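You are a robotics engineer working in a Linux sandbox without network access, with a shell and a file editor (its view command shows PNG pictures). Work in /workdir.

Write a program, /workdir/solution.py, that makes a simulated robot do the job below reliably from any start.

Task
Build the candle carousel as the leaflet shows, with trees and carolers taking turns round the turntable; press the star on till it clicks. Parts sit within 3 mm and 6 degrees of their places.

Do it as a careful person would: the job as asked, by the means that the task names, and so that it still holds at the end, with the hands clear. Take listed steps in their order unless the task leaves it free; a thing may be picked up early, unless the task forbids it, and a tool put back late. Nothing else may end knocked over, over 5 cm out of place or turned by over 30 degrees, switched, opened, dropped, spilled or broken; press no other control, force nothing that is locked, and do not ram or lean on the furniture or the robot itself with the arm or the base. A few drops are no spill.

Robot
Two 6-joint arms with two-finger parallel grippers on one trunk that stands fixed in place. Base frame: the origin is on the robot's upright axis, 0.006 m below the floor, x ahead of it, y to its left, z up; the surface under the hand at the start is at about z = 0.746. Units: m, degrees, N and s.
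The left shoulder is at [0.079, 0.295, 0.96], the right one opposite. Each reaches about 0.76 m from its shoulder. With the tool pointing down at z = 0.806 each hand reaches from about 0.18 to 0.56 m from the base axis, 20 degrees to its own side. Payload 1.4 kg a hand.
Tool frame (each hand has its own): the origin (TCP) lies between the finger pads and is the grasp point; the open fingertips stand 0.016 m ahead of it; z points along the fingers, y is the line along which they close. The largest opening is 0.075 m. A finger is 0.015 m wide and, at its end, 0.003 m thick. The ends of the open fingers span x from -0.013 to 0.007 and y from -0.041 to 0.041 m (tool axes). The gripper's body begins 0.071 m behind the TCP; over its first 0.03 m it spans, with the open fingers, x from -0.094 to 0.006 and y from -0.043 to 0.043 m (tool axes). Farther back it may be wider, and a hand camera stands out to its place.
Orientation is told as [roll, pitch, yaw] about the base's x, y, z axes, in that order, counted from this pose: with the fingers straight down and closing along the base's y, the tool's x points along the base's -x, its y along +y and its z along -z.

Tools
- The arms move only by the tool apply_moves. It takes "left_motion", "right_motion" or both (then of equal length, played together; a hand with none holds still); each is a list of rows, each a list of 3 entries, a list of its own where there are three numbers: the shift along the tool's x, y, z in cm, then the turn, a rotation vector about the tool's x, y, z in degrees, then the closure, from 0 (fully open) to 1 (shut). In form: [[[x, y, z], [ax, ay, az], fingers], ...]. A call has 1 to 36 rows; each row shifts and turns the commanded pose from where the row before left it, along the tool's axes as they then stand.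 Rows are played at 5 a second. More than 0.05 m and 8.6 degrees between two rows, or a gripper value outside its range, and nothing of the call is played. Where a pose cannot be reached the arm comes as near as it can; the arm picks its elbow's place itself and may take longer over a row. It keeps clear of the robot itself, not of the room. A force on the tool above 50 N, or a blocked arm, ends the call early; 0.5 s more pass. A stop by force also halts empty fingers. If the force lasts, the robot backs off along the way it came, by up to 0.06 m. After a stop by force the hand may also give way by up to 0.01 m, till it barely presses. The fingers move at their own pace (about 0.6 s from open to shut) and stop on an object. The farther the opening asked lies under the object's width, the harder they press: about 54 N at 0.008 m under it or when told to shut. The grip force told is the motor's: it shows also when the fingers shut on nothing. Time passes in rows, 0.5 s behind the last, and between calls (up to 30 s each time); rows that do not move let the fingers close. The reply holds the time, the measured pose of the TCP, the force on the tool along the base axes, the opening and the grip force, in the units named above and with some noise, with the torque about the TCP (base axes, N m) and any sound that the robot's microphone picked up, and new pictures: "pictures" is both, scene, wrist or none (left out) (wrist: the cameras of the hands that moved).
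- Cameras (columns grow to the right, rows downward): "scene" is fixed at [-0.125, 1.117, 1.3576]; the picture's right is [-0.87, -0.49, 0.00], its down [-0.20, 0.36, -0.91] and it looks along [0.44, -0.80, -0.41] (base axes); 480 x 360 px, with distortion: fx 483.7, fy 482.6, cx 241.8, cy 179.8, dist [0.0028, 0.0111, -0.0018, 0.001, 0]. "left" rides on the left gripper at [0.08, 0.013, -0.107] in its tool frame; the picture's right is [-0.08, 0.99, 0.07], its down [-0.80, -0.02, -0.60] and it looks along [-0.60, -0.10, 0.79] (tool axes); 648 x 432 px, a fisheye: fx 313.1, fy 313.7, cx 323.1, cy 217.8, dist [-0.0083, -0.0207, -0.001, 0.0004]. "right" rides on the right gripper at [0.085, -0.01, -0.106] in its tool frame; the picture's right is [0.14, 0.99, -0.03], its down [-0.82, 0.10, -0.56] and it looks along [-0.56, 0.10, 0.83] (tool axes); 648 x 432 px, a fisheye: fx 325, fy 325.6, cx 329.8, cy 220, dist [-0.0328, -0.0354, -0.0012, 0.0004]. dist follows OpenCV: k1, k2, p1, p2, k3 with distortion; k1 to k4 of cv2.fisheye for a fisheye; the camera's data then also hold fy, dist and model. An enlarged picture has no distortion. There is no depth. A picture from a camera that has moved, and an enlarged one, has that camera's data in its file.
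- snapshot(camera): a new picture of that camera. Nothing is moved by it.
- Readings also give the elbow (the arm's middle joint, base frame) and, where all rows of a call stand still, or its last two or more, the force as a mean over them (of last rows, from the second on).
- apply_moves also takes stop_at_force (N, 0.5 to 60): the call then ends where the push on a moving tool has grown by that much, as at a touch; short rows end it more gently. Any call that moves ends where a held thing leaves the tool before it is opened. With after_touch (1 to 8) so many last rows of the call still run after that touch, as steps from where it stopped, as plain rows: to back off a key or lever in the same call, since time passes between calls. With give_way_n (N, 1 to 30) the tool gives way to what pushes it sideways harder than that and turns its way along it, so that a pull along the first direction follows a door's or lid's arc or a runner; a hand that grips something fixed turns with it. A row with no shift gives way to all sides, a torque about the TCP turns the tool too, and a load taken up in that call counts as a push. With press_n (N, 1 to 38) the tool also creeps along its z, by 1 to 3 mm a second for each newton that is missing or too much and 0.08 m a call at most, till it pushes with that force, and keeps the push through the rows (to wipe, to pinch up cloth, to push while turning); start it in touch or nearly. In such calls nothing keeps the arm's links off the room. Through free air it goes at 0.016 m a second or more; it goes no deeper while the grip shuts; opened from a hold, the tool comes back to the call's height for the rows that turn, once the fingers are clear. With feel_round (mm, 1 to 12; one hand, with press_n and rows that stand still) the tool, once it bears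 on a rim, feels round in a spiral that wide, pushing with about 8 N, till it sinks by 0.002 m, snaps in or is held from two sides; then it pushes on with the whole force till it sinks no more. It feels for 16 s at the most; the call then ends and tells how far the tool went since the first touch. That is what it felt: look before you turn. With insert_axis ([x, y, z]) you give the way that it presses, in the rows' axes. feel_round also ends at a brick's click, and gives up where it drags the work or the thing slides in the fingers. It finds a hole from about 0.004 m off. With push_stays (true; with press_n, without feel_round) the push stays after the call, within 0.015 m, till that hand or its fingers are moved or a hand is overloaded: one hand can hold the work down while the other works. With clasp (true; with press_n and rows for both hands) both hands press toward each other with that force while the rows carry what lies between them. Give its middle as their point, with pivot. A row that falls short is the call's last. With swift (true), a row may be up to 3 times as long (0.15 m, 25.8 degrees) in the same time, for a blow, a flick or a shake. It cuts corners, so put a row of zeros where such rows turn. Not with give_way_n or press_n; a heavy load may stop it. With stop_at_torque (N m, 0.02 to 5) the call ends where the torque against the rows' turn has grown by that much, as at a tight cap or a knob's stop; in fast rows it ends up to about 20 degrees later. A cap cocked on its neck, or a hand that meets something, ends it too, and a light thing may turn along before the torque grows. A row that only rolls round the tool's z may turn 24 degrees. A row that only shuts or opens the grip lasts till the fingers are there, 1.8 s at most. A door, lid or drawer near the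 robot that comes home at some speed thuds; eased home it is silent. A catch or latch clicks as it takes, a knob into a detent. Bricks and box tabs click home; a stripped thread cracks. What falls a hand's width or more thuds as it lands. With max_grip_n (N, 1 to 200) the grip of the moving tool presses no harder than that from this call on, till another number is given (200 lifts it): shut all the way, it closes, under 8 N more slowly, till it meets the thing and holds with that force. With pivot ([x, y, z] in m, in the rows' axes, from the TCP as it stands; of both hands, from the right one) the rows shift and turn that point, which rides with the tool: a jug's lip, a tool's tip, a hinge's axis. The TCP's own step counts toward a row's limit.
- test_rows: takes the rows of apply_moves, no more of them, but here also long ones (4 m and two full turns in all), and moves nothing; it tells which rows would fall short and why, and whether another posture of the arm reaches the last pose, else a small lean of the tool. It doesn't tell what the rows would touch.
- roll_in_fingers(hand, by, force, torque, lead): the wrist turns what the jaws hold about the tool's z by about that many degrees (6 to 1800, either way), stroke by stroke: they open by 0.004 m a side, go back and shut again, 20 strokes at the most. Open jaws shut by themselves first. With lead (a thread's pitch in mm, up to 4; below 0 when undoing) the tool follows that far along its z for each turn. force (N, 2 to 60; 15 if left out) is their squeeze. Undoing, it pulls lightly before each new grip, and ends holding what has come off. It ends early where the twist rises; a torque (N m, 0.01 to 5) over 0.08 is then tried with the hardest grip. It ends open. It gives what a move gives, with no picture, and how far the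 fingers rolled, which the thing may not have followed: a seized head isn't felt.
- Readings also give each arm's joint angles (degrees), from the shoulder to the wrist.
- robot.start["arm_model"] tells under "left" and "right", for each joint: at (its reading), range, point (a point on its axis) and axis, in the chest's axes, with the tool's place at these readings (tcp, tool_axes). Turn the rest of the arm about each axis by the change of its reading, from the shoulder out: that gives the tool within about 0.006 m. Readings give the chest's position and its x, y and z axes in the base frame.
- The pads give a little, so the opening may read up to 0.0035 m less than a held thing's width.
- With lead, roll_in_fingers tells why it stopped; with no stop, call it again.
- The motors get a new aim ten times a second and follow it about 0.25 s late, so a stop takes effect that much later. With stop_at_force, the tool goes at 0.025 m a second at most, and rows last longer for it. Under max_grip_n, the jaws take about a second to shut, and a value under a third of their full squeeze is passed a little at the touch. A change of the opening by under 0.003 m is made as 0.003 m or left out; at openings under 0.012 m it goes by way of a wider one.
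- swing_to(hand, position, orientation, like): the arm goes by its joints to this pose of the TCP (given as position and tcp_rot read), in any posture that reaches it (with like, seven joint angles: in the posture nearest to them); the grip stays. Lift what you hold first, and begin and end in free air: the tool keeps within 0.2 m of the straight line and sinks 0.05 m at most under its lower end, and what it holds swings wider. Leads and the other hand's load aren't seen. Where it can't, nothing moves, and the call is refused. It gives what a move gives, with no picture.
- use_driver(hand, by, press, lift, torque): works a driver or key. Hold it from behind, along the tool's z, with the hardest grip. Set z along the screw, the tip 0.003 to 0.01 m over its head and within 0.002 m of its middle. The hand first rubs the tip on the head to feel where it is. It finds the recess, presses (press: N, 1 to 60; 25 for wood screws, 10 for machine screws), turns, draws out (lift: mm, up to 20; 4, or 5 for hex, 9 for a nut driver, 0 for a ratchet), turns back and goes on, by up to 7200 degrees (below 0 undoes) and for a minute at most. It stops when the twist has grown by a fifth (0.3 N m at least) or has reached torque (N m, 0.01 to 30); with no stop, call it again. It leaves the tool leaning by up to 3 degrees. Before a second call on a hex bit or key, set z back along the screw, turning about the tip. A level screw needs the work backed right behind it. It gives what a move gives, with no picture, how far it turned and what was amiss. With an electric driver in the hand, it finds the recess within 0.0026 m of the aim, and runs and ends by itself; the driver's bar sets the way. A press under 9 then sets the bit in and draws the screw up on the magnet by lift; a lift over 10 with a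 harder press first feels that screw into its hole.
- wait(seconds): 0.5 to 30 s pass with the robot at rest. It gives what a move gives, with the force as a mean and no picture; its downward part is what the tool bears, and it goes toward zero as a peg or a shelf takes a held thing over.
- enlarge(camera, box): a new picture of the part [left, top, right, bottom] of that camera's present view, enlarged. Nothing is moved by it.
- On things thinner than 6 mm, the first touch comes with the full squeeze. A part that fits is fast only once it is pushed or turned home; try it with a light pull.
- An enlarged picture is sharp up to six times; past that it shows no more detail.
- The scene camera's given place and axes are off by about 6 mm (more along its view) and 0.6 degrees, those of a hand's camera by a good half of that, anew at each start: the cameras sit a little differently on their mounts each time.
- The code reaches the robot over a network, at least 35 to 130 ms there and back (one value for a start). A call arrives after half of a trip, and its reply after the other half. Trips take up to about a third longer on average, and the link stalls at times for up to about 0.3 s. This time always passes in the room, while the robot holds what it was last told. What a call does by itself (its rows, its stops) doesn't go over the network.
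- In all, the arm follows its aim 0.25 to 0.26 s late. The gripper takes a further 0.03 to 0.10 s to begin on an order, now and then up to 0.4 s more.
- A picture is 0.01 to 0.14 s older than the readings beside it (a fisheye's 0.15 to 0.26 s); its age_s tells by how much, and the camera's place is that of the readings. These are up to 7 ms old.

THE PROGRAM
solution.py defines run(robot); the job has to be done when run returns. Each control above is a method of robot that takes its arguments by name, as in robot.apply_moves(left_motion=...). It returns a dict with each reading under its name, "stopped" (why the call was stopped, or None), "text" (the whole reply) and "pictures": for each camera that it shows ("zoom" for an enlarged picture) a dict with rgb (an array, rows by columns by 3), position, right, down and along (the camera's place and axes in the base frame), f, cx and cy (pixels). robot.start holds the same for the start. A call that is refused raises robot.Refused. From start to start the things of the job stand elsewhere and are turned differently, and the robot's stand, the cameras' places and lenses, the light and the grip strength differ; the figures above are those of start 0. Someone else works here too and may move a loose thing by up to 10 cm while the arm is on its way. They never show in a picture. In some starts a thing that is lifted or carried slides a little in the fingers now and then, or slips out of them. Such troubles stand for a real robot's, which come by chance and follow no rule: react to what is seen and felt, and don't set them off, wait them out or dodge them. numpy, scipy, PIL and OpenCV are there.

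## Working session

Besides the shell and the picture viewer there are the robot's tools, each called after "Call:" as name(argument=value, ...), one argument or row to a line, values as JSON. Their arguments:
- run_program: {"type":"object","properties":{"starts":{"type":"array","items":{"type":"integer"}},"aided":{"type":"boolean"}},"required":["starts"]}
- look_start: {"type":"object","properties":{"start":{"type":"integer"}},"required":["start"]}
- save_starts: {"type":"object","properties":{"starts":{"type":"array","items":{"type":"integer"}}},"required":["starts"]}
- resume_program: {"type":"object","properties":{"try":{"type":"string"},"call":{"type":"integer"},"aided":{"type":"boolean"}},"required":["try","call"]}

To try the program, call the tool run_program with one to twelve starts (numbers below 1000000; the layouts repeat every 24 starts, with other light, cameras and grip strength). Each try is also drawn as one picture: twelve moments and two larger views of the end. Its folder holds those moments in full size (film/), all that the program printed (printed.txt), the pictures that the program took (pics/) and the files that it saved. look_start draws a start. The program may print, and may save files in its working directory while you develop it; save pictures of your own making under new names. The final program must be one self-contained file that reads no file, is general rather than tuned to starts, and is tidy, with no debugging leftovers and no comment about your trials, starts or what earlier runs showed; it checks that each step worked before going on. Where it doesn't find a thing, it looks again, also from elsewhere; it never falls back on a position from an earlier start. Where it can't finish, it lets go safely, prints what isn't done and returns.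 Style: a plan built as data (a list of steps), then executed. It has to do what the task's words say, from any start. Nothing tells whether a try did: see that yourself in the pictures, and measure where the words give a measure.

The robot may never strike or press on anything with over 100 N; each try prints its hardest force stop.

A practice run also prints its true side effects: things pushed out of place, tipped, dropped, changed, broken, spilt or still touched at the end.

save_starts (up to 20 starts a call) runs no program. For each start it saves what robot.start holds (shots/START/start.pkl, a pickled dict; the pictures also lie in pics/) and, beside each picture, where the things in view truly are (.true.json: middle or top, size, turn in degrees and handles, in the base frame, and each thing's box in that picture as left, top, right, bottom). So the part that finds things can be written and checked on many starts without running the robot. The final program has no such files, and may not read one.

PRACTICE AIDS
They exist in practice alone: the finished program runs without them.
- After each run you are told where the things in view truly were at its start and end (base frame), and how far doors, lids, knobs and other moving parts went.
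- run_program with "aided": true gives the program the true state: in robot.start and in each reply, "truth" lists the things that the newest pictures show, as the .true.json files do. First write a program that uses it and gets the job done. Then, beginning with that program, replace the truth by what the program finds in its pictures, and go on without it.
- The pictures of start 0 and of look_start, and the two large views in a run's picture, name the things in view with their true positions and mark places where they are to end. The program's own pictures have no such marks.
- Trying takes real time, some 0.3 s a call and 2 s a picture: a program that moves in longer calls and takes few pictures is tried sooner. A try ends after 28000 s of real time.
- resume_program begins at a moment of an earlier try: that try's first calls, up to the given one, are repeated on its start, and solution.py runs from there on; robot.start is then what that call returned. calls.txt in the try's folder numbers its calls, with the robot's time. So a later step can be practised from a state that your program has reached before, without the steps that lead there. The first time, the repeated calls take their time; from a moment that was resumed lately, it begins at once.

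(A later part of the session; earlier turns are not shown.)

```bash
cd /workdir && cat src/c_shapes.py src/e_pictures.py
```

```text
# ---------------------------------------------------------------- shapes

SKIN = 0.03 * MM


def spaced(length, spacing):
    count = max(1, int(np.ceil(length / spacing)))
    return (np.arange(count) + 0.5) / count


def along_lines(starts, ends, spacing):
    """Evenly spaced points on line pieces, and the index of the piece that each lies on."""
    counts = np.maximum(1, np.ceil(norm(ends - starts) / spacing)).astype(int)
    index = np.repeat(np.arange(len(counts)), counts)
    share = (np.arange(len(index)) - (np.cumsum(counts) - counts)[index] + 0.5) / counts[index]
    return starts[index] + share[:, None] * (ends - starts)[index], index


class Turned:
    """A solid of revolution. Its profile of (radius, height) in mm runs outward, up and inward.

    A third entry of 0 marks a corner of the profile that shows no edge.
    """

    def __init__(self, profile, at=(0, 0, 0)):
        self.at = np.asarray(at, float) * MM
        self.profile = np.array([row[:2] for row in profile], float) * MM
        self.rings = [i for i, row in enumerate(profile) if row[0] > 0 and len(row) == 2]
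        step = np.diff(self.profile, axis=0)
        self.normals = unit(step[:, ::-1] * [1, -1])
        heights = self.profile[:, 1]
        self.middle = self.at + UP * (heights.max() + heights.min()) / 2
        self.extent = np.hypot(self.profile[:, 0].max(), np.ptp(heights) / 2)

    def outline(self, eye, spacing):
        """Points, directions and outward normals of the rings and of the outline seen from eye."""
        pieces = []
        for i in self.rings:
            radius, height = self.profile[i]
            angles = 2 * np.pi * spaced(2 * np.pi * radius, min(spacing, radius))
            lean = unit(self.normals[max(i - 1, 0):i + 1].sum(0))
            out = heading(angles)
            pieces.append((out * radius + UP * height, heading(angles + np.pi / 2), out * lean[0] + UP * lean[1]))
        eye = eye - self.at
        low, high, normals = self.profile[:-1], self.profile[1:], self.normals
        cosine = (low[:, 0] - normals[:, 1] * (eye[2] - low[:, 1]) / np.maximum(normals[:, 0], 1e-6))
        cosine = cosine / (norm(eye[:2]) + 1e-9)
        grazed = np.flatnonzero((normals[:, 0] > 0.05) & (np.abs(cosine) < 1))
        for side in (-1, 1) if len(grazed) else ():
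            out = heading(np.arctan2(eye[1], eye[0]) + side * np.arccos(cosine[grazed]))
            starts, ends, outward = (out * a[grazed, :1] + UP * a[grazed, 1:] for a in (low, high, normals))
            points, index = along_lines(starts, ends, spacing)
            pieces.append((points, unit(ends - starts)[index], outward[index]))
        points, directions, outward = (np.concatenate(a) for a in zip(*pieces))
        return points + self.at, directions, outward

    def hides(self, points, eye):
        start, way = (points - self.at)[:, None], (eye - points)[:, None]
        low, step = self.profile[:-1], np.diff(self.profile, axis=0)
        rise = np.where(np.abs(step[:, 1]) < 1e-6, 1e-6, step[:, 1])
        slope = step[:, 0] / rise
        radius, growth = low[:, 0] + slope * (start[..., 2] - low[:, 1]), slope * way[..., 2]
        a = (way[..., :2] ** 2).sum(-1) - growth ** 2 + 1e-15
        b = (start[..., :2] * way[..., :2]).sum(-1) - radius * growth
        square = b * b - a * ((start[..., :2] ** 2).sum(-1) - radius ** 2)
        hidden = np.zeros(len(points), bool)
        for sign in (-1, 1):
            share = (-b + sign * np.sqrt(np.maximum(square, 0))) / a
            level = (start[..., 2] + share * way[..., 2] - low[:, 1]) / rise
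            hidden |= ((square > 0) & (share > 0) & (share < 1) & (level >= 0) & (level <= 1)).any(1)
        return hidden

    def distance(self, points):
        """Distance from the solid with its holes filled; below zero inside it."""
        local = points - self.at
        radius, height = norm(local[:, :2])[:, None], local[:, 2:]
        outer = self.normals[:, 0] > 0.05
        low, high = self.profile[:-1][outer], self.profile[1:][outer]
        level = np.clip((height - low[:, 1]) / (high[:, 1] - low[:, 1]), 0, 1)
        aside = radius - (low[:, 0] + level * (high[:, 0] - low[:, 0]))
        beyond = np.maximum(low[:, 1] - height, height - high[:, 1])
        outside = np.hypot(np.maximum(aside, 0), np.maximum(beyond, 0))
        return np.where(outside > 0, outside, aside).min(1)


class Block:
    """The convex solid round some corners, given in mm."""

    def __init__(self, corners):
        corners = np.asarray(corners, float) * MM
        hull = ConvexHull(corners)
        self.planes = hull.equations[np.unique(hull.equations.round(6), axis=0, return_index=True)[1]]
        edges = {}
        for face, others in enumerate(hull.neighbors):
            for other in others:
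                if hull.equations[face, :3] @ hull.equations[other, :3] < 0.97:
                    ends = tuple(sorted(set(hull.simplices[face]) & set(hull.simplices[other])))
                    edges[ends] = unit(hull.equations[face, :3] + hull.equations[other, :3])
        self.edges = corners[np.array(sorted(edges))]
        self.outward = np.array([edges[ends] for ends in sorted(edges)])
        self.middle = (corners.max(0) + corners.min(0)) / 2
        self.extent = norm(corners - self.middle).max()

    def outline(self, eye, spacing):
        points, index = along_lines(self.edges[:, 0], self.edges[:, 1], spacing)
        return points, unit(self.edges[:, 1] - self.edges[:, 0])[index], self.outward[index]

    def hides(self, points, eye):
        gap = points @ self.planes[:, :3].T + self.planes[:, 3]
        rate = (eye - points) @ self.planes[:, :3].T + 1e-15
        enter = np.where(rate < 0, -gap / rate, 0).max(1)
        leave = np.where(rate > 0, -gap / rate, 1).min(1)
        return np.maximum(enter, 0) < np.minimum(leave, 1)

    def distance(self, points):
        return (points @ self.planes[:, :3].T + self.planes[:, 3]).max(1)


def slab(outline, low, high, frame=None):
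    corners = np.array([(x, y, z) for z in (low, high) for x, y, *_ in outline], float)
    return Block(corners if frame is None else place(frame, corners))


def box(x, y, z, frame=None):
    return slab(list(itertools.product(x, y)), *z, frame)


def ring_of(count, radius, first=0.0):
    return radius * heading(first + 2 * np.pi * np.arange(count) / count)


def spun(angle):
    return pose(rotation=turn(angle * UP))


class Frame:
    """A pose that may ride on another one."""

    def __init__(self, local=None, parent=None):
        self.local, self.parent = pose() if local is None else local, parent

    @property
    def world(self):
        return self.local if self.parent is None else self.parent.world @ self.local

    @world.setter
    def world(self, value):
        self.local = value if self.parent is None else inverse(self.parent.world) @ value

    @property
    def position(self):
        return self.world[:3, 3]

    def ride_on(self, parent):
        world = self.world
        self.parent, self.world = parent, world

    def chain(self):
        return [self] + ([] if self.parent is None else self.parent.chain())


class Body(Frame):
    """Solids at a pose, enlarged by scale."""

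    def __init__(self, kind, solids, scale=1.0, local=None, parent=None):
        super().__init__(local, parent)
        self.kind, self.solids, self.scale = kind, solids, scale

    def point(self, local_mm):
        return place(self.world, np.asarray(local_mm, float) * MM * self.scale)

    def own(self, points):
        return place(inverse(self.world), points) / self.scale

    def outline(self, eye, spacing):
        eye, frame = self.own(eye), self.world
        pieces = [solid.outline(eye, spacing / self.scale) for solid in self.solids]
        points, directions, outward = (np.concatenate(a) for a in zip(*pieces))
        return place(frame, points * self.scale), directions @ frame[:3, :3].T, outward @ frame[:3, :3].T

    def hides(self, points, eye):
        points, eye = self.own(points), self.own(eye)
        rays, hidden = unit(points - eye), np.zeros(len(points), bool)
        for solid in self.solids:
            way = solid.middle - eye
            near = ~hidden & (way @ way - (rays @ way) ** 2 < (solid.extent + MM) ** 2)
            if near.any():
                hidden[near] = solid.hides(points[near], eye)
        return hidden

    def distance(self, points, limit):
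        """Distances of points from the body, cut off at limit."""
        points, result = self.own(points), np.full(len(points), limit)
        for solid in self.solids:
            near = np.flatnonzero(((points - solid.middle) ** 2).sum(1) < (solid.extent + limit / self.scale) ** 2)
            if len(near):
                result[near] = np.minimum(result[near], solid.distance(points[near]) * self.scale)
        return result


# ---------------------------------------------------------------- pictures and model fitting

DIRECTIONS = 12


def camera_pose(data):
    axes = np.array([data["right"], data["down"], data["along"]], float).T
    return pose(data["position"], Rotation.from_matrix(axes).as_matrix())


class Picture:
    """A camera's picture, with the frame of the camera that took it."""

    def __init__(self, data, camera):
        self.rgb = np.asarray(data["rgb"])
        self.camera = camera
        self.size = np.array(self.rgb.shape[1::-1])
        self.focal = np.array([data["f"], data.get("fy", data["f"])])
        self.centre = np.array([data["cx"], data["cy"]])
        self.lens = np.asarray(data["dist"]) if data.get("model") == "fisheye" else None
        self.screens = []
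        self.cache = {}

    def _bent(self, angle):
        return angle * np.polyval(np.r_[self.lens[::-1], 1], angle ** 2)

    def pixels(self, points):
        local = place(inverse(self.camera.world), points)
        if self.lens is None:
            return self.centre + self.focal * local[..., :2] / np.maximum(local[..., 2:], 1e-4)
        angle = np.minimum(np.arctan2(norm(local[..., :2]), local[..., 2]), 1.35)
        return self.centre + self.focal * unit(local[..., :2]) * self._bent(angle)[..., None]

    def rays(self, pixels):
        flat = (np.asarray(pixels, float) - self.centre) / self.focal
        angle = np.arctan(norm(flat)) if self.lens is None else norm(flat)
        for _ in range(0 if self.lens is None else 8):
            angle = np.minimum(angle + norm(flat) - self._bent(angle), 1.5)
        local = np.concatenate([unit(flat) * np.sin(angle)[..., None], np.cos(angle)[..., None]], -1)
        return local @ self.camera.world[:3, :3].T

    def on_level(self, pixels, height):
        rays, eye = self.rays(pixels), self.camera.position
        return eye + rays * (height - eye[2]) / np.minimum(rays[..., 2:], -0.05)

    def covers(self, points, margin=3):
        pixels = self.pixels(points)
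        ahead = unit(points - self.camera.position) @ self.camera.world[:3, 2] > np.cos(56 * DEG)
        return ahead & ((pixels > margin) & (pixels < self.size - 1 - margin)).all(-1)

    def shows(self, points, bodies):
        seen = self.covers(points)
        for body in list(bodies) + self.screens:
            if seen.any():
                seen[seen] = ~body.hides(points[seen], self.camera.position)
        return seen

    def grain(self, point):
        """The length that one pixel covers at a point."""
        way = point - self.camera.position
        return (norm(way) if self.lens is not None else abs(way @ self.camera.world[:3, 2])) / self.focal[0]

    def slopes(self, level):
        """Colour gradients at a level of the pyramid, in units of the picture's noise."""
        if ("slopes", level) not in self.cache:
            image = self.rgb.astype(np.float32)
            for _ in range(level):
                image = cv2.pyrDown(image)
            image = np.log(cv2.GaussianBlur(image, (0, 0), 1.0 if level == 0 else 0.6) + 30)
            image = image @ np.array([[0.33, 1, 0.4], [0.33, -1, 0.4], [0.33, 0, -0.8]], np.float32)
            slopes = np.stack([cv2.Sobel(image, -1, 1, 0), cv2.Sobel(image, -1, 0, 1)]) / 8
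            noise = 1.48 * np.median(np.abs(slopes[:, ::3, ::3]), axis=(0, 1, 2))
            self.cache["slopes", level] = slopes / np.clip(noise, 0.002, 0.008).astype(np.float32)
        return self.cache["slopes", level]

    def edge_maps(self, level):
        """For each direction of an edge's normal, how well each pixel lies on such an edge."""
        if ("maps", level) not in self.cache:
            gx, gy = self.slopes(level)
            a, b = (cv2.GaussianBlur(m.sum(-1), (0, 0), 0.6) for m in (gx * gx - gy * gy, 2 * gx * gy))
            size, angle = np.hypot(a, b) ** 0.5, np.arctan2(b, a) / 2
            columns, rows = np.meshgrid(*(np.arange(n, dtype=np.float32) for n in size.shape[::-1]))
            beside = [cv2.remap(size, columns + s * np.cos(angle), rows + s * np.sin(angle), cv2.INTER_LINEAR)
                      for s in (-1, 1, -3, 3)]
            crest = np.maximum(size - np.minimum(beside[2], beside[3]) - 1, 0) * (size >= np.maximum(*beside[:2]))
            crest = crest ** 2 / (crest ** 2 + 9)
            maps = [crest * np.maximum(np.cos(2 * (angle - np.pi * k / DIRECTIONS)), 0) ** 3 for k in range(DIRECTIONS)]
            self.cache["maps", level] = np.array([cv2.GaussianBlur(m, (0, 0), 1.0) * 2.5 for m in maps])
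        return self.cache["maps", level]

    def edge_score(self, pixels, normals, level):
        """How well points with these normals lie on edges, from 0 to about 1 each."""
        maps = self.edge_maps(level)
        bins = np.rint(np.arctan2(normals[..., 1], normals[..., 0]) / np.pi * DIRECTIONS).astype(int) % DIRECTIONS
        at = np.clip(np.rint(pixels / 2 ** level).astype(int), 0, np.array(maps.shape[:0:-1]) - 1)
        return maps[bins, at[..., 1], at[..., 0]]

    def edges_near(self, pixels, normals, reach):
        """Offsets (pixels) and weights of the strongest edges along each normal."""
        level = int(np.clip(np.log2(reach / 6), 0, 3))
        half = int(np.ceil(reach / 2 ** level)) + 1
        tangents = normals[:, ::-1] * [-1, 1]
        spots = (pixels[:, None, None] / 2 ** level + np.arange(-half, half + 1)[:, None, None] * normals[:, None, None]
                 + np.array([-2.0, 0, 2.0])[:, None] * tangents[:, None, None])
        spots = spots.reshape(len(pixels), -1, 2).astype(np.float32)
        gx, gy = (cv2.remap(s, spots, None, cv2.INTER_LINEAR).reshape(len(pixels), -1, 3, 3).mean(2)
                  for s in self.slopes(level))
        across = norm(gx * normals[:, :1, None] + gy * normals[:, 1:, None])
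        skew = norm(gx * tangents[:, :1, None] + gy * tangents[:, 1:, None])[:, 1:-1]
        before, here, after = across[:, :-2], across[:, 1:-1], across[:, 2:]
        size = np.maximum(here - 1.5 * skew - 1, 0) * ((here > before) & (here >= after))
        offsets = np.arange(1 - half, half) + 0.5 * (after - before) / np.maximum(2 * here - before - after, 1e-6)
        best = np.argsort(-size, axis=1)[:, :3]
        size = np.take_along_axis(size, best, 1)
        return np.take_along_axis(offsets, best, 1) * 2 ** level * (size > 0), size / (size + 3)


class Trace:
    """The edges of a body that a picture should show."""

    def __init__(self, picture, body, others=(), spacing=6):
        self.picture, self.body = picture, body
        step = max(spacing * picture.grain(body.position), 0.6 * MM)
        points, directions, outward = body.outline(picture.camera.position, step)
        seen = picture.shows(points + SKIN * outward, [body] + [b for b in others if b is not body])
        self.local = place(inverse(body.world), points[seen])
        self.directions = directions[seen] @ body.world[:3, :3]
        self.update()

    def update(self):
        self.points = place(self.body.world, self.local)
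        self.pixels = self.picture.pixels(self.points)
        ahead = self.picture.pixels(place(self.body.world, self.local + 1e-5 * self.directions))
        self.normals = unit(ahead - self.pixels)[:, ::-1] * [1, -1]

    def match(self, reach):
        """Note the edges within reach (m) of each point, and how a shift of the point moves it over them."""
        self.pull = np.stack([((self.picture.pixels(self.points + 1e-5 * axis) - self.pixels) * self.normals).sum(1)
                              for axis in np.eye(3)], 1) / 1e-5
        self.reach = max(reach * np.median(norm(self.pull)), 2.5)
        self.offsets, self.weights = self.picture.edges_near(self.pixels, self.normals, self.reach)

    def support(self, slack=0.35 * MM):
        """For each point, how clearly an edge lies on it."""
        if not len(self.points):
            return np.zeros(0)
        self.update()
        self.match(2 * slack)
        return (np.minimum(2 * self.weights, 1) * (np.abs(self.offsets) < self.reach / 2.2)).max(1)


def leeway(frame, shift, angle, pivot=None, axes=None):
    """One-sigma twists of a frame, as columns: shifts along and turns about axes through pivot."""
    axes = np.eye(3) if axes is None else axes
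    arm = np.zeros(3) if pivot is None else frame.position - pivot
    twists = [np.r_[size * axis, 0, 0, 0] for size, axis in zip(np.broadcast_to(shift, 3), axes.T) if size]
    twists += [size * np.r_[np.cross(axis, arm), axis] for size, axis in zip(np.broadcast_to(angle, 3), axes.T) if size]
    return np.array(twists).T


class Fit:
    """Moves the loose frames, within their leeway, till the bodies' edges lie on those of the pictures."""

    def __init__(self, pictures, bodies, loose, others=()):
        self.pictures, self.bodies, self.loose = pictures, bodies, loose
        self.others = list(dict.fromkeys(list(bodies) + list(others)))
        ends = np.cumsum([0] + [twists.shape[1] for twists in loose.values()])
        self.columns = {frame: slice(a, b) for frame, a, b in zip(loose, ends, ends[1:])}
        self.moved = np.zeros(ends[-1])
        self.stiffness = np.eye(ends[-1])
        self.traces = []

    def trace(self, reach):
        traces = [Trace(picture, body, self.others) for picture in self.pictures for body in self.bodies]
        self.traces = [trace for trace in traces if len(trace.points) > 3]
        for trace in self.traces:
            trace.match(reach)
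        return bool(self.traces)

    def motion(self, points, frame, against):
        """How points riding on frame move against another frame, for each free parameter."""
        result = np.zeros((len(points), 3, len(self.moved)))
        for sign, chain in ((1, frame.chain()), (-1, against.chain())):
            for link in (link for link in chain if link in self.loose):
                twists = self.loose[link]
                swing = np.cross(twists[3:].T[None], (points - link.position)[:, None])
                result[:, :, self.columns[link]] += sign * (twists[:3] + swing.transpose(0, 2, 1))
        return result

    def apply(self, step):
        for frame in sorted(self.loose, key=lambda frame: -len(frame.chain())):
            frame.world = nudged(frame.world, self.loose[frame] @ step[self.columns[frame]])
        self.moved += step

    def seek(self, picture, bodies, reach):
        """Slide the bodies together over a picture, by up to reach (m), to where they fit best."""
        traces = [Trace(picture, body, self.others) for body in bodies]
        points, pixels, normals = (np.concatenate([getattr(t, name) for t in traces])
                                   for name in ("points", "pixels", "normals"))
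        if len(points) < 10:
            return self
        middle, thin = points.mean(0), slice(None, None, 1 + len(points) // 400)
        span = reach / picture.grain(middle)
        level = int(np.clip(np.log2(min(span / 6, 0.9 * MM / picture.grain(middle))), 0, 3))
        steps = np.arange(-np.ceil(span / 2 ** level), np.ceil(span / 2 ** level) + 1) * 2 ** level
        shifts = np.stack(np.meshgrid(steps, steps), -1).reshape(-1, 2)
        scores = picture.edge_score(pixels[thin] + shifts[:, None], normals[thin], level).mean(1)
        best = shifts[np.argmax(scores * (1 - 0.15 * (norm(shifts) / span) ** 2))]
        slope = (picture.pixels(middle + 1e-5 * np.eye(3)) - picture.pixels(middle)).T / 1e-5
        effect = slope @ self.motion(middle[None], bodies[0], picture.camera)[0]
        gain = np.linalg.solve(self.stiffness, effect.T)
        self.apply(gain @ np.linalg.solve(effect @ gain + 0.25 * np.eye(2), best))
        self.stiffness += effect.T @ effect / 4 ** level
        return self

    def settle(self, *reaches):
        """Refine with edges looked for within each of these distances (m) in turn."""
        for reach in reaches:
            if not self.trace(reach):
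                break
            effect = np.concatenate([np.einsum("ni,nik->nk", t.pull, self.motion(t.points, t.body, t.picture.camera))
                                     for t in self.traces])
            offsets, weights = (np.concatenate([getattr(t, name) for t in self.traces]) for name in ("offsets", "weights"))
            spans = np.concatenate([np.full(len(t.points), t.reach) for t in self.traces])
            step = np.zeros(len(self.moved))
            for share in (0.5, 0.4, 0.33, 0.27, 0.22, 0.2):
                width = np.maximum(share * spans, 0.6)
                belief = weights * np.exp(-0.5 * ((offsets - (effect @ step)[:, None]) / width[:, None]) ** 2)
                total = belief.sum(1) + 1e-9
                weighted = effect.T * total / (total + 0.15) / (2 * width) ** 2
                self.stiffness = weighted @ effect + np.eye(len(step))
                step = np.linalg.solve(self.stiffness, weighted @ ((belief * offsets).sum(1) / total) - self.moved)
            self.apply(step)
        return self

    def support(self, body):
        """The share of a body's visible edges that the pictures bear out."""
        values = np.concatenate([np.zeros(5)] + [t.support() for t in self.traces if t.body is body])
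        return values.mean()
```

```bash
cd /workdir && cat dev/load.py dev/xlib.py dev/viz.py dev/truth.py dev/mont.py solution.py
```

```text
import glob,sys,pickle,json,time,os
for _f in sorted(glob.glob('/workdir/src/*.py')): exec(compile(open(_f).read(),_f,'exec'))
np.set_printoptions(precision=2,suppress=True,linewidth=170)
import numpy as np, pickle, time, os
from scipy.spatial.transform import Rotation as Rot
R0=np.diag([-1.,1,-1])
def rpy(a): return Rot.from_euler('xyz',a,degrees=True).as_matrix()@R0
def orient(yaw,tilt,roll=0): return Rot.from_euler('xyz',[roll,-tilt,yaw],degrees=True).as_matrix()@R0
class X:
    def __init__(s,robot):
        s.r=robot; s.last=robot.start; s.log=[('start',{},robot.start,None)]
        s.cmd={h:s.meas(h) for h in('left','right')}; s.g={'left':0,'right':0}
    def meas(s,h): return np.array(s.last[h+'_position']),rpy(s.last[h+'_tcp_rot'])
    def call(s,name,**k):
        t=time.time(); r=getattr(s.r,name)(**k)
        if 'left_position' in r: s.last=r
        r['wall']=time.time()-t
        s.log.append((name,k,r,{h:(p.copy(),R.copy()) for h,(p,R) in s.cmd.items()})); return r
    def rows(s,h,poses,step=0.03,ang=7):
        p,R=s.cmd[h]; out=[]
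        for q,Q in poses:
            q=np.array(q,float); rv=Rot.from_matrix(R.T@Q).as_rotvec()
            n=int(max(1,np.ceil(np.linalg.norm(q-p)/step),np.ceil(np.degrees(np.linalg.norm(rv))/ang)))
            d=(q-p)/n
            for i in range(n):
                out.append([(R.T@d*100).tolist(),np.degrees(rv/n).tolist(),s.g[h]])
                R=R@Rot.from_rotvec(rv/n).as_matrix()
            p=q
        s.cmd[h]=(p,R); return out
    def path(s,h,poses,step=0.03,ang=7,**k):
        rows=s.rows(h,poses,step,ang)
        while rows:
            r=s.call('apply_moves',**{h+'_motion':rows[:36]},**k); rows=rows[36:]
            if r['stopped']: print('STOP',r['text']); break
        return r
    def go(s,h,p,R=None,**k): return s.path(h,[(p,s.cmd[h][1] if R is None else R)],**k)
    def show(s,h,tag=''):
        p,R=s.meas(h); c,C=s.cmd[h]
        print(tag,h,'t',s.last['time'],'cmd',c.round(4),'err',((p-c)*1000).round(1),np.degrees(Rot.from_matrix(R@C.T).as_rotvec()).round(1),'F',s.last[h+'_contact_force'],s.last[h+'_joint angles'],'wall %.2f'%s.last.get('wall',0))
    def save(s): pickle.dump(s.log,open('log.pkl','wb'))
def proj(pic,P):
    d=(np.atleast_2d(P)-pic['position'])@np.array([pic['right'],pic['down'],pic['along']]).T
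    r=np.hypot(d[:,0],d[:,1])+1e-12
    if pic.get('model')=='fisheye':
        t=np.arctan2(r,d[:,2]); k=pic['dist']; m=t*(1+k[0]*t**2+k[1]*t**4+k[2]*t**6+k[3]*t**8)/r
    else: m=1/d[:,2]
    return np.c_[pic['cx']+pic['f']*m*d[:,0],pic['cy']+pic.get('fy',pic['f'])*m*d[:,1]]
def zoom(x,h,pic,P,rad):
    u,v=proj(pic,np.array(P))[0]; w=rad/np.linalg.norm(np.array(P)-pic['position'])*pic['f']
    b=[int(max(0,u-w)),int(max(0,v-w)),int(min(647,u+w)),int(min(431,v+w))]
    try: r=x.call('enlarge',camera=h,box=b); print(len(x.log)-1,b,r['text'],r['pictures']['zoom']['rgb'].shape)
    except x.r.Refused as e: print('refused',b,e)
def snap(x,h): return x.call('snapshot',camera=h)['pictures'][h]
from load import *
def draw(pic,bodies,others=(),up=1,gain=None,crop=False):
    im=pic.rgb.astype(np.float32); g=gain or min(2.5,200/np.percentile(im,98)); im=np.clip(im*g,0,255).astype(np.uint8)
    im=cv2.resize(im,None,fx=up,fy=up,interpolation=cv2.INTER_CUBIC); allp=[]
    for b in bodies:
        t=Trace(pic,b,list(bodies)+list(others),spacing=5/up)
        for p,s in zip(t.pixels,t.support()):
            q=(p+.5)*up-.5; allp.append(q)
            cv2.circle(im,(int(q[0]*16),int(q[1]*16)),12,(0,255,255) if s>.4 else (60,60,255),-1,cv2.LINE_AA,4)
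    if crop and allp:
        a=np.maximum(np.min(allp,0)-25,0).astype(int); b=(np.max(allp,0)+25).astype(int); im=im[a[1]:b[1],a[0]:b[0]]
    return im
def sheet(ims,cols=3,w=None,out='/tmp/m.png',labels=None):
    if w: ims=[cv2.resize(i,None,fx=w/max(i.shape[:2]),fy=w/max(i.shape[:2]),interpolation=cv2.INTER_AREA) for i in ims]
    W=max(i.shape[1] for i in ims);H=max(i.shape[0] for i in ims)
    S=np.zeros((H*((len(ims)+cols-1)//cols),W*min(cols,len(ims)),3),np.uint8)
    for k,i in enumerate(ims):
        y,x=k//cols*H,k%cols*W; S[y:y+i.shape[0],x:x+i.shape[1]]=i
        cv2.putText(S,str(labels[k] if labels else k),(x+3,y+14),0,.45,(255,255,0),1,cv2.LINE_AA)
    cv2.imwrite(out,S[...,::-1])
def read_tool(r,h): return pose(r[h+'_position'],Rotation.from_euler('xyz',r[h+'_tcp_rot'],degrees=True).as_matrix()@FINGERS_DOWN)
def xviews(run):
    log=pickle.load(open(f'/workdir/runs/{run}/log.pkl','rb')); out=[]; last=None; cams={}
    for i,(name,k,r,cmd) in enumerate(log):
        if 'left_position' in r: last=r; cams={}
        for c,d in r['pictures'].items():
            h=k['camera'] if c=='zoom' else c
            if h=='scene': continue
            if h not in cams: cams[h]=Frame(camera_pose(d))
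            p=Picture(d,cams[h]); p.hand=h; p.call=i; p.reading=last; p.told=camera_pose(d); p.tool=read_tool(last,h); p.cmd=cmd; p.zoom=c=='zoom'; out.append(p)
    return log,out
class PairFit(Fit):
    def __init__(s,pairs,loose,others=()):
        super().__init__([],[],loose,others); s.pairs=pairs
    def trace(s,reach):
        s.traces=[t for t in (Trace(p,b,s.others) for p,b in s.pairs) if len(t.points)>3]
        for t in s.traces: t.match(reach)
        return bool(s.traces)
def fit_shape(make,par,free,items,reaches=(1.5*MM,1*MM,.6*MM,.4*MM,.4*MM),sig=1.0,others=()):
    """items: list of (pairs of picture and body, loose dict). make(par, body)."""
    par=dict(par); p0=dict(par)
    for reach in reaches:
        n=len(free); H=np.eye(n)/sig**2; g=-np.array([par[k]-p0[k] for k in free])/sig**2; back=[]
        for pairs,loose in items:
            for pic,body in pairs: body.solids=make(par,body)
            F=PairFit(pairs,loose,others).settle(reach); A=[];B=[];R=[];W=[]
            for pic,body in pairs:
                step=max(4*pic.grain(body.position),.3*MM); eye=pic.camera.position; sol=body.solids
                P,D,O=body.outline(eye,step); seen=pic.shows(P+SKIN*O,[body]+list(others))
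                if seen.sum()<5: continue
                t=Trace(pic,body); t.local=place(inverse(body.world),P[seen]); t.directions=D[seen]@body.world[:3,:3]; t.update(); t.match(reach)
                J=[]
                for k in free:
                    body.solids=make({**par,k:par[k]+1e-5},body); Q=body.outline(eye,step)[0]
                    J.append(((Q-P)[seen]*t.pull).sum(1)/1e-5 if len(Q)==len(P) and np.abs(Q-P).max()<1e-5 else np.zeros(seen.sum()))
                body.solids=sol; wd=max(t.reach*.35,.7)
                b=t.weights*np.exp(-.5*(t.offsets/wd)**2); tot=b.sum(1)+1e-9
                A.append(np.array(J).T); B.append(np.einsum('ni,nik->nk',t.pull,F.motion(t.points,body,pic.camera))); R.append(t.offsets[np.arange(len(b)),b.argmax(1)]); W.append(tot/(tot+.15)/(2*wd)**2)
            if not A: continue
            A,B,R,W=map(np.concatenate,(A,B,R,W)); BB=np.linalg.inv((B.T*W)@B+np.eye(B.shape[1])); AB=(A.T*W)@B
            H+=(A.T*W)@A-AB@BB@AB.T; g+=(A.T*W)@R-AB@BB@((B.T*W)@R); back.append((F,BB,AB,(B.T*W)@R))
        d=np.linalg.solve(H,g)
        for k,v in zip(free,d): par[k]+=v
        for F,BB,AB,b in back: F.apply(BB@(b-AB.T@d))
    sd=np.sqrt(np.diag(np.linalg.inv(H)))
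    for pairs,_ in items:
        for pic,body in pairs: body.solids=make(par,body)
    print(','.join(f'{k}={par[k]:.2f}'+('?' if s>.15 else '') for k,s in zip(free,sd)))
    return par
U=np.array([MM]*3+[DEG]*3)
import json,glob,numpy as np
def truth(s):
    out={}
    for f in glob.glob(f'/workdir/shots/{s}/pics/*.true.json'):
        for t in json.load(open(f))['things']:
            t=dict(t); t.pop('box',None)
            out[(t['name'],tuple(t.get('centre',t.get('top'))))]=t
    return list(out.values())
if __name__=='__main__':
    import collections
    by=collections.defaultdict(list)
    for s in range(40):
        for t in truth(s): by[t['name']].append((s,t))
    for n,l in by.items():
        c=np.array([t['centre'] for s,t in l]); sz=np.array([t['size'] for s,t in l])
        print(n,len(l),'c',c.min(0),c.max(0),'size',sz.min(0),sz.max(0),'tilt',[(s,t['tilt']) for s,t in l if t['tilt']], set(k for s,t in l for k in t))
    for s,t in by['carousel base']: print(s,t['centre'],t['size'],t['yaw'],t['foot_top_z'])
#!/usr/bin/env python3
import sys
from PIL import Image, ImageDraw
def mont(files,out,cols=3,w=None):
    ims=[Image.open(f).convert('RGB') for f in files]
    if w: ims=[i.resize((w,int(i.height*w/i.width)),Image.LANCZOS) for i in ims]
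    W=max(i.width for i in ims);H=max(i.height for i in ims)
    im=Image.new('RGB',(W*min(cols,len(ims)),H*((len(ims)+cols-1)//cols)))
    d=ImageDraw.Draw(im)
    for k,i in enumerate(ims):
        im.paste(i,((k%cols)*W,(k//cols)*H)); d.text(((k%cols)*W+3,(k//cols)*H+3),files[k].split('/')[-1],fill=(255,255,0))
    im.save(out)
if __name__=='__main__':
    mont(sys.argv[3:],'/tmp/m.png',int(sys.argv[1]),int(sys.argv[2]) or None)
import sys; sys.path.insert(0,'/workdir/dev')
from xlib import *
import load as L
def run(robot):
    x=X(robot); rng=np.random.default_rng(1)
    T={t['name']:t for t in robot.start['truth']}; B=np.array(T['carousel base']['centre'])
    park={'left':[0.30,0.42,1.02],'right':[0.30,-0.42,1.02]}
    for h in L.HANDS: x.go(h,park[h],orient(0,10))
    for h in L.HANDS:
        sg=1 if h=='left' else -1
        n=0
        while n<22:
            if n<16: p=B+[rng.uniform(-.13,.08),rng.uniform(-.08,.08),0]; p[2]=rng.uniform(0.92,1.0)
            else: p=np.array([rng.uniform(.3,.5),B[1]+sg*rng.uniform(.15,.3),rng.uniform(.93,1.0)])
            R=orient(-sg*rng.uniform(-50,100),rng.uniform(-5,35),rng.uniform(-5,5))
            if L.joints_for(h,L.pose(p,R))[1]<0.05: continue
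            pic0=robot.start['pictures'][h]; R_=rpy(robot.start[h+'_tcp_rot']); M=R@R_.T
            pic=dict(pic0,position=p+M@(pic0['position']-robot.start[h+'_position']),right=M@pic0['right'],down=M@pic0['down'],along=M@pic0['along'])
            u,v=proj(pic,B)[0]
            if not (50<v<215 and 110<u<540): continue
            n+=1; x.go(h,p,R,step=0.04); pic=snap(x,h)
            if n<=16: zoom(x,h,pic,B,0.11)
            if n==3:
                for g in (0.5,0.8,1,0):
                    x.g[h]=g; x.path(h,[x.cmd[h]]*2); x.call('enlarge',camera=h,box=[200,130,450,380])
        x.go(h,park[h],orient(0,10))
    # look at the left gripper with the right camera
    x.go('right',[0.36,-0.2,1.0],orient(75,65)); 
    for yaw in (0,-90,70):
        x.go('left',[0.36,0.06,0.95],orient(yaw,0)); pic=snap(x,'right'); zoom(x,'right',pic,[0.36,0.06,1.04],0.17); zoom(x,'right',pic,[0.36,0.06,0.975],0.07)
    x.go('left',park['left'],orient(0,10))
    h='right'; a=np.radians(T['carousel base']['yaw']+90); d=np.array([np.cos(a),np.sin(a),0]); s=T['carousel base']['size'][0]/0.2
    P=B-d*0.082*s; P[2]=T['carousel base']['foot_top_z'][1]
    x.go(h,P+[0,0,0.15],orient(10,0)); x.go(h,P+[0,0,0.03]); x.go(h,P+[0,0,0.008],step=0.005,pictures='wrist'); x.show(h)
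    x.g[h]=1; x.go(h,P+[0,0,0.008],pictures='wrist',max_grip_n=30); print(x.last['right_opening'],x.last['right_grip_force'])
    x.go(h,P+[0,0,0.008]-d*0.09,step=0.01,pictures='wrist'); x.show(h)
    x.go(h,P+[0,-0.04,0.008]-d*0.07,orient(55,0),step=0.01,ang=3,pictures='wrist'); x.show(h)
    x.g[h]=0; x.go(h,x.cmd[h][0]); x.go(h,x.cmd[h][0]+[0,0,0.1],pictures='both')
    x.save()
```

View /workdir/start0/pics/000_scene.png

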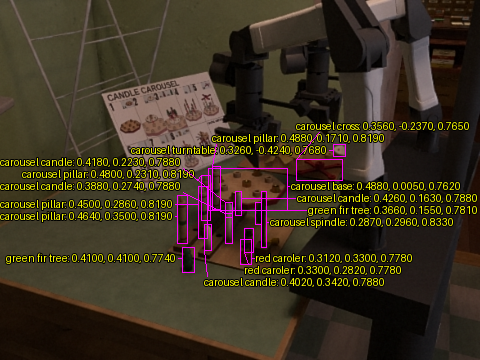

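```bash
cd /workdir && ls runs/006_start0/pics runs/004_start1/pics && cat dev/f_kin.py dev/f_base3.py dev/f_fing.py dev/f_base2.py
```

```text
runs/004_start1/pics:
000_left.json
000_left.png
000_right.json
000_right.png
000_scene.json
000_scene.png
001_zoom.json
001_zoom.png
002_zoom.json
002_zoom.png
003_zoom.json
003_zoom.png
004_zoom.json
004_zoom.png
005_zoom.json
005_zoom.png
006_zoom.json
006_zoom.png
007_zoom.json
007_zoom.png
008_zoom.json
008_zoom.png
009_zoom.json
009_zoom.png
010_zoom.json
010_zoom.png

runs/006_start0/pics:
000_left.json
000_left.png
000_right.json
000_right.png
000_scene.json
000_scene.png
003_left.json
003_left.png
004_zoom.json
004_zoom.png
005_zoom.json
005_zoom.png
006_zoom.json
006_zoom.png
007_zoom.json
007_zoom.png
012_left.json
012_left.png
013_zoom.json
013_zoom.png
014_zoom.json
014_zoom.png
015_zoom.json
015_zoom.png
016_zoom.json
016_zoom.png
017_zoom.json
017_zoom.png
018_zoom.json
018_zoom.png
024_right.json
024_right.png
025_zoom.json
025_zoom.png
028_right.json
028_right.png
029_zoom.json
029_zoom.png
030_zoom.json
030_zoom.png
031_zoom.json
031_zoom.png
033_right.json
033_right.png
034_zoom.json
034_zoom.png
035_zoom.json
035_zoom.png
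039_right.json
039_right.png
040_zoom.json
040_zoom.png
041_zoom.json
041_zoom.png
042_zoom.json
042_zoom.png
043_zoom.json
043_zoom.png
045_right.json
045_right.png
046_zoom.json
046_zoom.png
047_zoom.json
047_zoom.png
048_zoom.json
048_zoom.png
from viz import *
D=pickle.load(open('calib.pkl','rb'))
def torques(h,q):
    tool,fr=forward(h,q); pts=np.array([(fr[1,:3,3]+fr[2,:3,3])/2,(fr[2,:3,3]+fr[3,:3,3])/2,fr[4,:3,3],place(tool,[-.044,0,-.09])]); m=np.array([1.2,.9,.8,.6]); first=[1,2,3,5]
    t=np.zeros(6)
    for j in range(6):
        a=fr[j,:3,:3]@JOINT_AXES[j]
        for p,mm,f in zip(pts,m,first):
            if f>=j: t[j]+=a@np.cross(p-fr[j,:3,3],[0,0,-9.8*mm])
    return t
for (run,h),L in D.items():
    L=[l for l in L if l['zoom']]
    for l in L: l['j']=joints_for(h,l['tool'])[0]; l['tau']=torques(h,l['j']); l['e']=joints_for(h,l['cmd'])[0]-l['j']
    M=inverse(L[0]['tool'])@L[0]['told']
    def res(x,use):
        r=[]
        for l in L:
            q=l['j']+x[:6]*2*DEG+x[6:12]*l['tau']*np.array([0,.2,.2,1,1,1])*DEG*use[0]+x[12:18]*np.tanh(l['tau']/.1)*.3*DEG*use[1]+x[31:37]*np.tanh(l['e']/.002)*.3*DEG*use[2]+x[37:43]*.02*l['j']*use[3]+use[4]*DEG*(x[43:49]*np.sin(l['j'])+x[49:55]*np.cos(l['j']))
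            cam=forward(h,q)[0]@nudged(inverse(l['tool'])@l['told'],x[18:24]*([4*MM]*3+[.5*DEG]*3))
            B=nudged(l['base'],x[24:30]*([3*MM]*3+[.1*DEG,.1*DEG,1*DEG]))
            a=inverse(cam)@B; b=inverse(l['cam'])@l['base']; b[:3,3]*=1+x[30]*.004
            r.append(twist_between(a,b)/([MM]*3+[.2*DEG]*3))
        return np.r_[np.ravel(r),x*.5]
    for use in ([0,0,0,0,0],[1,0,0,0,0],[1,1,0,0,0],[1,0,1,0,0],[1,0,0,1,0],[1,1,1,0,0],[1,1,1,1,1]):
        s=least_squares(res,np.zeros(55),args=(use,),max_nfev=4); r=s.fun[:-55].reshape(-1,6); x=s.x
        print(run,h,use,np.sqrt((r**2).mean(0))*[1,1,1,.2,.2,.2])
        if use==[1,1,1,0,0]: print('   off',x[:6]*2,'flex',x[6:12]*[0,.2,.2,1,1,1],'play',x[12:18]*.3,'lag',x[31:37]*.3,'\n   mount',x[18:24]*[4,4,4,.5,.5,.5],'base',x[24:27]*3,x[30]*.4)
from f_base import *
par=dict(a1=103,h0=0.3,h1=14.5,h2=17,a2=100,cr=12.85,ch=30.4,cm=6.8,ci=5.45,cc=1.5,pr=11.4,ph=31,pm=7.8,pi=6.35,pc=1.5,PR=68,dr=16,dh=18,kr=10.4,kh=31.6,km=8.4,ki=7.5,kc=1.5,KR=85)
items=[];data={}
for run in ('007_start0','007_start1','007_start5'):
    log,V=xviews(run); T=log[0][2]['truth'][0]
    base=Body('base',make(par),T['size'][0]/.206,pose(T['centre'][:2]+T['foot_top_z'][:1],turn(UP*T['yaw']*DEG)))
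    V=[p for p in V if p.call<141 and p.reading[p.hand+'_opening']>0.07 and 'snapshot' in (log[p.call-1][0],log[p.call][0])]
    if run=='007_start0': V+=[p for p in xviews('006_start0')[1] if p.call in (36,37,38,42,43,44)]
    groups={}; off={h:np.zeros(6) for h in HANDS}; data[run]=dict(base=base,ps=[])
    for p in V: groups.setdefault(p.camera,[]).append(p); p.screens=[fingers(p)]
    for c,ps in groups.items():
        p=ps[0]; c.world=nudged(c.world,off[p.hand])
        F=Fit(ps,[base],{c:leeway(c,10*MM,3*DEG)}).seek(p,[base],40*MM).settle(6*MM,4*MM,3*MM,2*MM,1*MM)
        if F.support(base)>.6:
            off[p.hand]=twist_between(p.told,c.world); data[run]['ps'].append(ps)
            if ps[-1].zoom: items.append((ps,base,lambda b,c=c:{c:leeway(c,10*MM,3*DEG)}))
        else: print('low',run,p.call,F.support(base))
        for q in ps: q.cache={}
par=fit_shape(make,par,[k for k in par if k not in('PR','h2')],items[::2]+items[33:34],reaches=[.6*MM,.4*MM,.4*MM],sig=2)
out={}
for run,d in data.items():
    base=d['base']; base.solids=make(par)
    for ps in d['ps']:
        p=ps[0];c=p.camera; F=Fit(ps[-1:],[base],{c:leeway(c,10*MM,3*DEG)}).settle(1*MM,.5*MM,.5*MM); w=c.world.copy()
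        if len(ps)==2 and p.call%9==0:
            F2=Fit(ps[:1],[base],{c:leeway(c,10*MM,3*DEG)}).settle(1*MM,.5*MM,.5*MM); print('fish vs zoom',twist_between(inverse(w)@base.world,inverse(c.world)@base.world)/([MM]*3+[DEG]*3))
        out.setdefault((run,p.hand),[]).append(dict(cam=w,told=p.told,tool=p.tool,base=base.world,zoom=ps[-1].zoom,cmd=pose(*p.cmd[p.hand]),q=p.reading[p.hand+'_joint angles']))
        for q in ps: q.cache={}
pickle.dump(out,open('calib.pkl','wb'))
from viz import *
def make(p,body):
    globals().update(p); out=[]; o=body.opening*500*(1+ko/100)
    for s in(-1,1):
        cut=lambda z,a,b,xf,xb:[(x+s*dx,s*(o+y),z) for x in (xb,xf) for y in (a,b)]
        out+=[Block(cut(16,g0,t0,xt,xb0)+cut(zk,g1,t1,6.5,xb1)),Block(cut(zk,g1,t1,6.5,xb1)+cut(zr,g2,t2+s*dt,xr,xb2))]
    return out
par=dict(xb0=-7,xb1=-28,xb2=-64,g0=0,g1=.3,t0=3,zk=-11,t1=6.6,zr=-55,g2=2.4,t2=23,xt=5.5,xr=6.5,dx=0,dt=0,ko=0)
items=[];show=[]
for run in ('007_start0','007_start1','007_start5'):
  log,V=xviews(run)
  for h in HANDS:
    P=[p for p in V if p.zoom and p.hand==h and log[p.call][1]['box']==[200,130,450,380] and p.reading[h+'_opening']>.005]
    tool=Frame(P[0].tool); pairs=[]
    for p in P:
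        p.camera.world=P[0].tool@inverse(p.tool)@p.told if p is P[0] else P[0].camera.world
        b=Body('f',[],parent=tool); b.opening=p.reading[h+'_opening']; b.solids=make(par,b); p.screens=[Body('x',[box((-98,10),(-90,90),(-100,-54))],parent=tool)]; pairs.append((p,b))
    p,b=pairs[0]; lo={tool:leeway(tool,3.5*MM,.2*DEG,p.camera.position)}
    Fit([p],[b],lo).seek(p,[b],8*MM).settle(4*MM,3*MM,2*MM); PairFit(pairs,lo).settle(2*MM,1*MM)
    items.append((pairs,lo)); show.append(pairs[len(show)%3]); 
par=fit_shape(make,par,[k for k in par if k not in('zr','xr','ko')],items,reaches=[2*MM,1.5*MM,1*MM,1*MM,.6*MM,.6*MM,.4*MM],sig=3)
for pairs,lo in items:
    p,b=pairs[0]; print(round(PairFit(pairs,lo).settle(.5*MM).support(b),2),twist_between(inverse(p.tool)@p.told,inverse(b.parent.world)@p.told)/U)
sheet([draw(p,[b],gain=2) for p,b in show],w=500)
from f_base import *
log,V=xviews('007_start0'); T=log[0][2]['truth'][0]
par.update(cr=12,pr=11,dr=16,kr=10,ph=30,ch=30,kh=31,h1=16,h2=18)
base=Body('base',make(par),T['size'][0]/.2,pose(T['centre'][:2]+T['foot_top_z'][:1],turn(UP*T['yaw']*DEG)))
V=[p for p in V if p.zoom and p.call<135 and p.reading[p.hand+'_opening']>0.07 and log[p.call-1][0]=='snapshot']
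V6=[p for p in xviews('006_start0')[1] if p.call in (36,37,38,42,43,44)]
groups={}
for p in V+V6: groups.setdefault(p.camera,[]).append(p); p.screens=[fingers(p)]
items=[]
for c,ps in groups.items():
    p=ps[0]
    if p.hand=='right': c.world=nudged(c.world,np.r_[.004,0,0,np.array([-4,1.5,0])*DEG])
    F=Fit([p],[base],{c:leeway(c,10*MM,3*DEG)}).seek(p,[base],30*MM).settle(6*MM,4*MM,3*MM,2*MM,1*MM)
    print(round(F.support(base),2),end=' ')
    if F.support(base)>.35: items.append((ps,base,lambda b,c=c:{c:leeway(c,10*MM,3*DEG)}))
par=fit_shape(make,par,list(par),items,reaches=[1.5*MM,1*MM,1*MM,.6*MM,.4*MM,.4*MM],sig=2)
sheet([draw(p,[base]) for p in V6])
```

```bash
cd /workdir/runs/006_start0/pics && /workdir/dev/mont.py 3 560 003_left.png 004_zoom.png 005_zoom.png 006_zoom.png 007_zoom.png 012_left.png 013_zoom.png 014_zoom.png 015_zoom.png && cp /tmp/m.png /tmp/m1.png && /workdir/dev/mont.py 3 560 016_zoom.png 017_zoom.png 018_zoom.png 024_right.png 025_zoom.png 028_right.png 029_zoom.png 030_zoom.png 031_zoom.png && cp /tmp/m.png /tmp/m2.png
```

```text
(no output)
```

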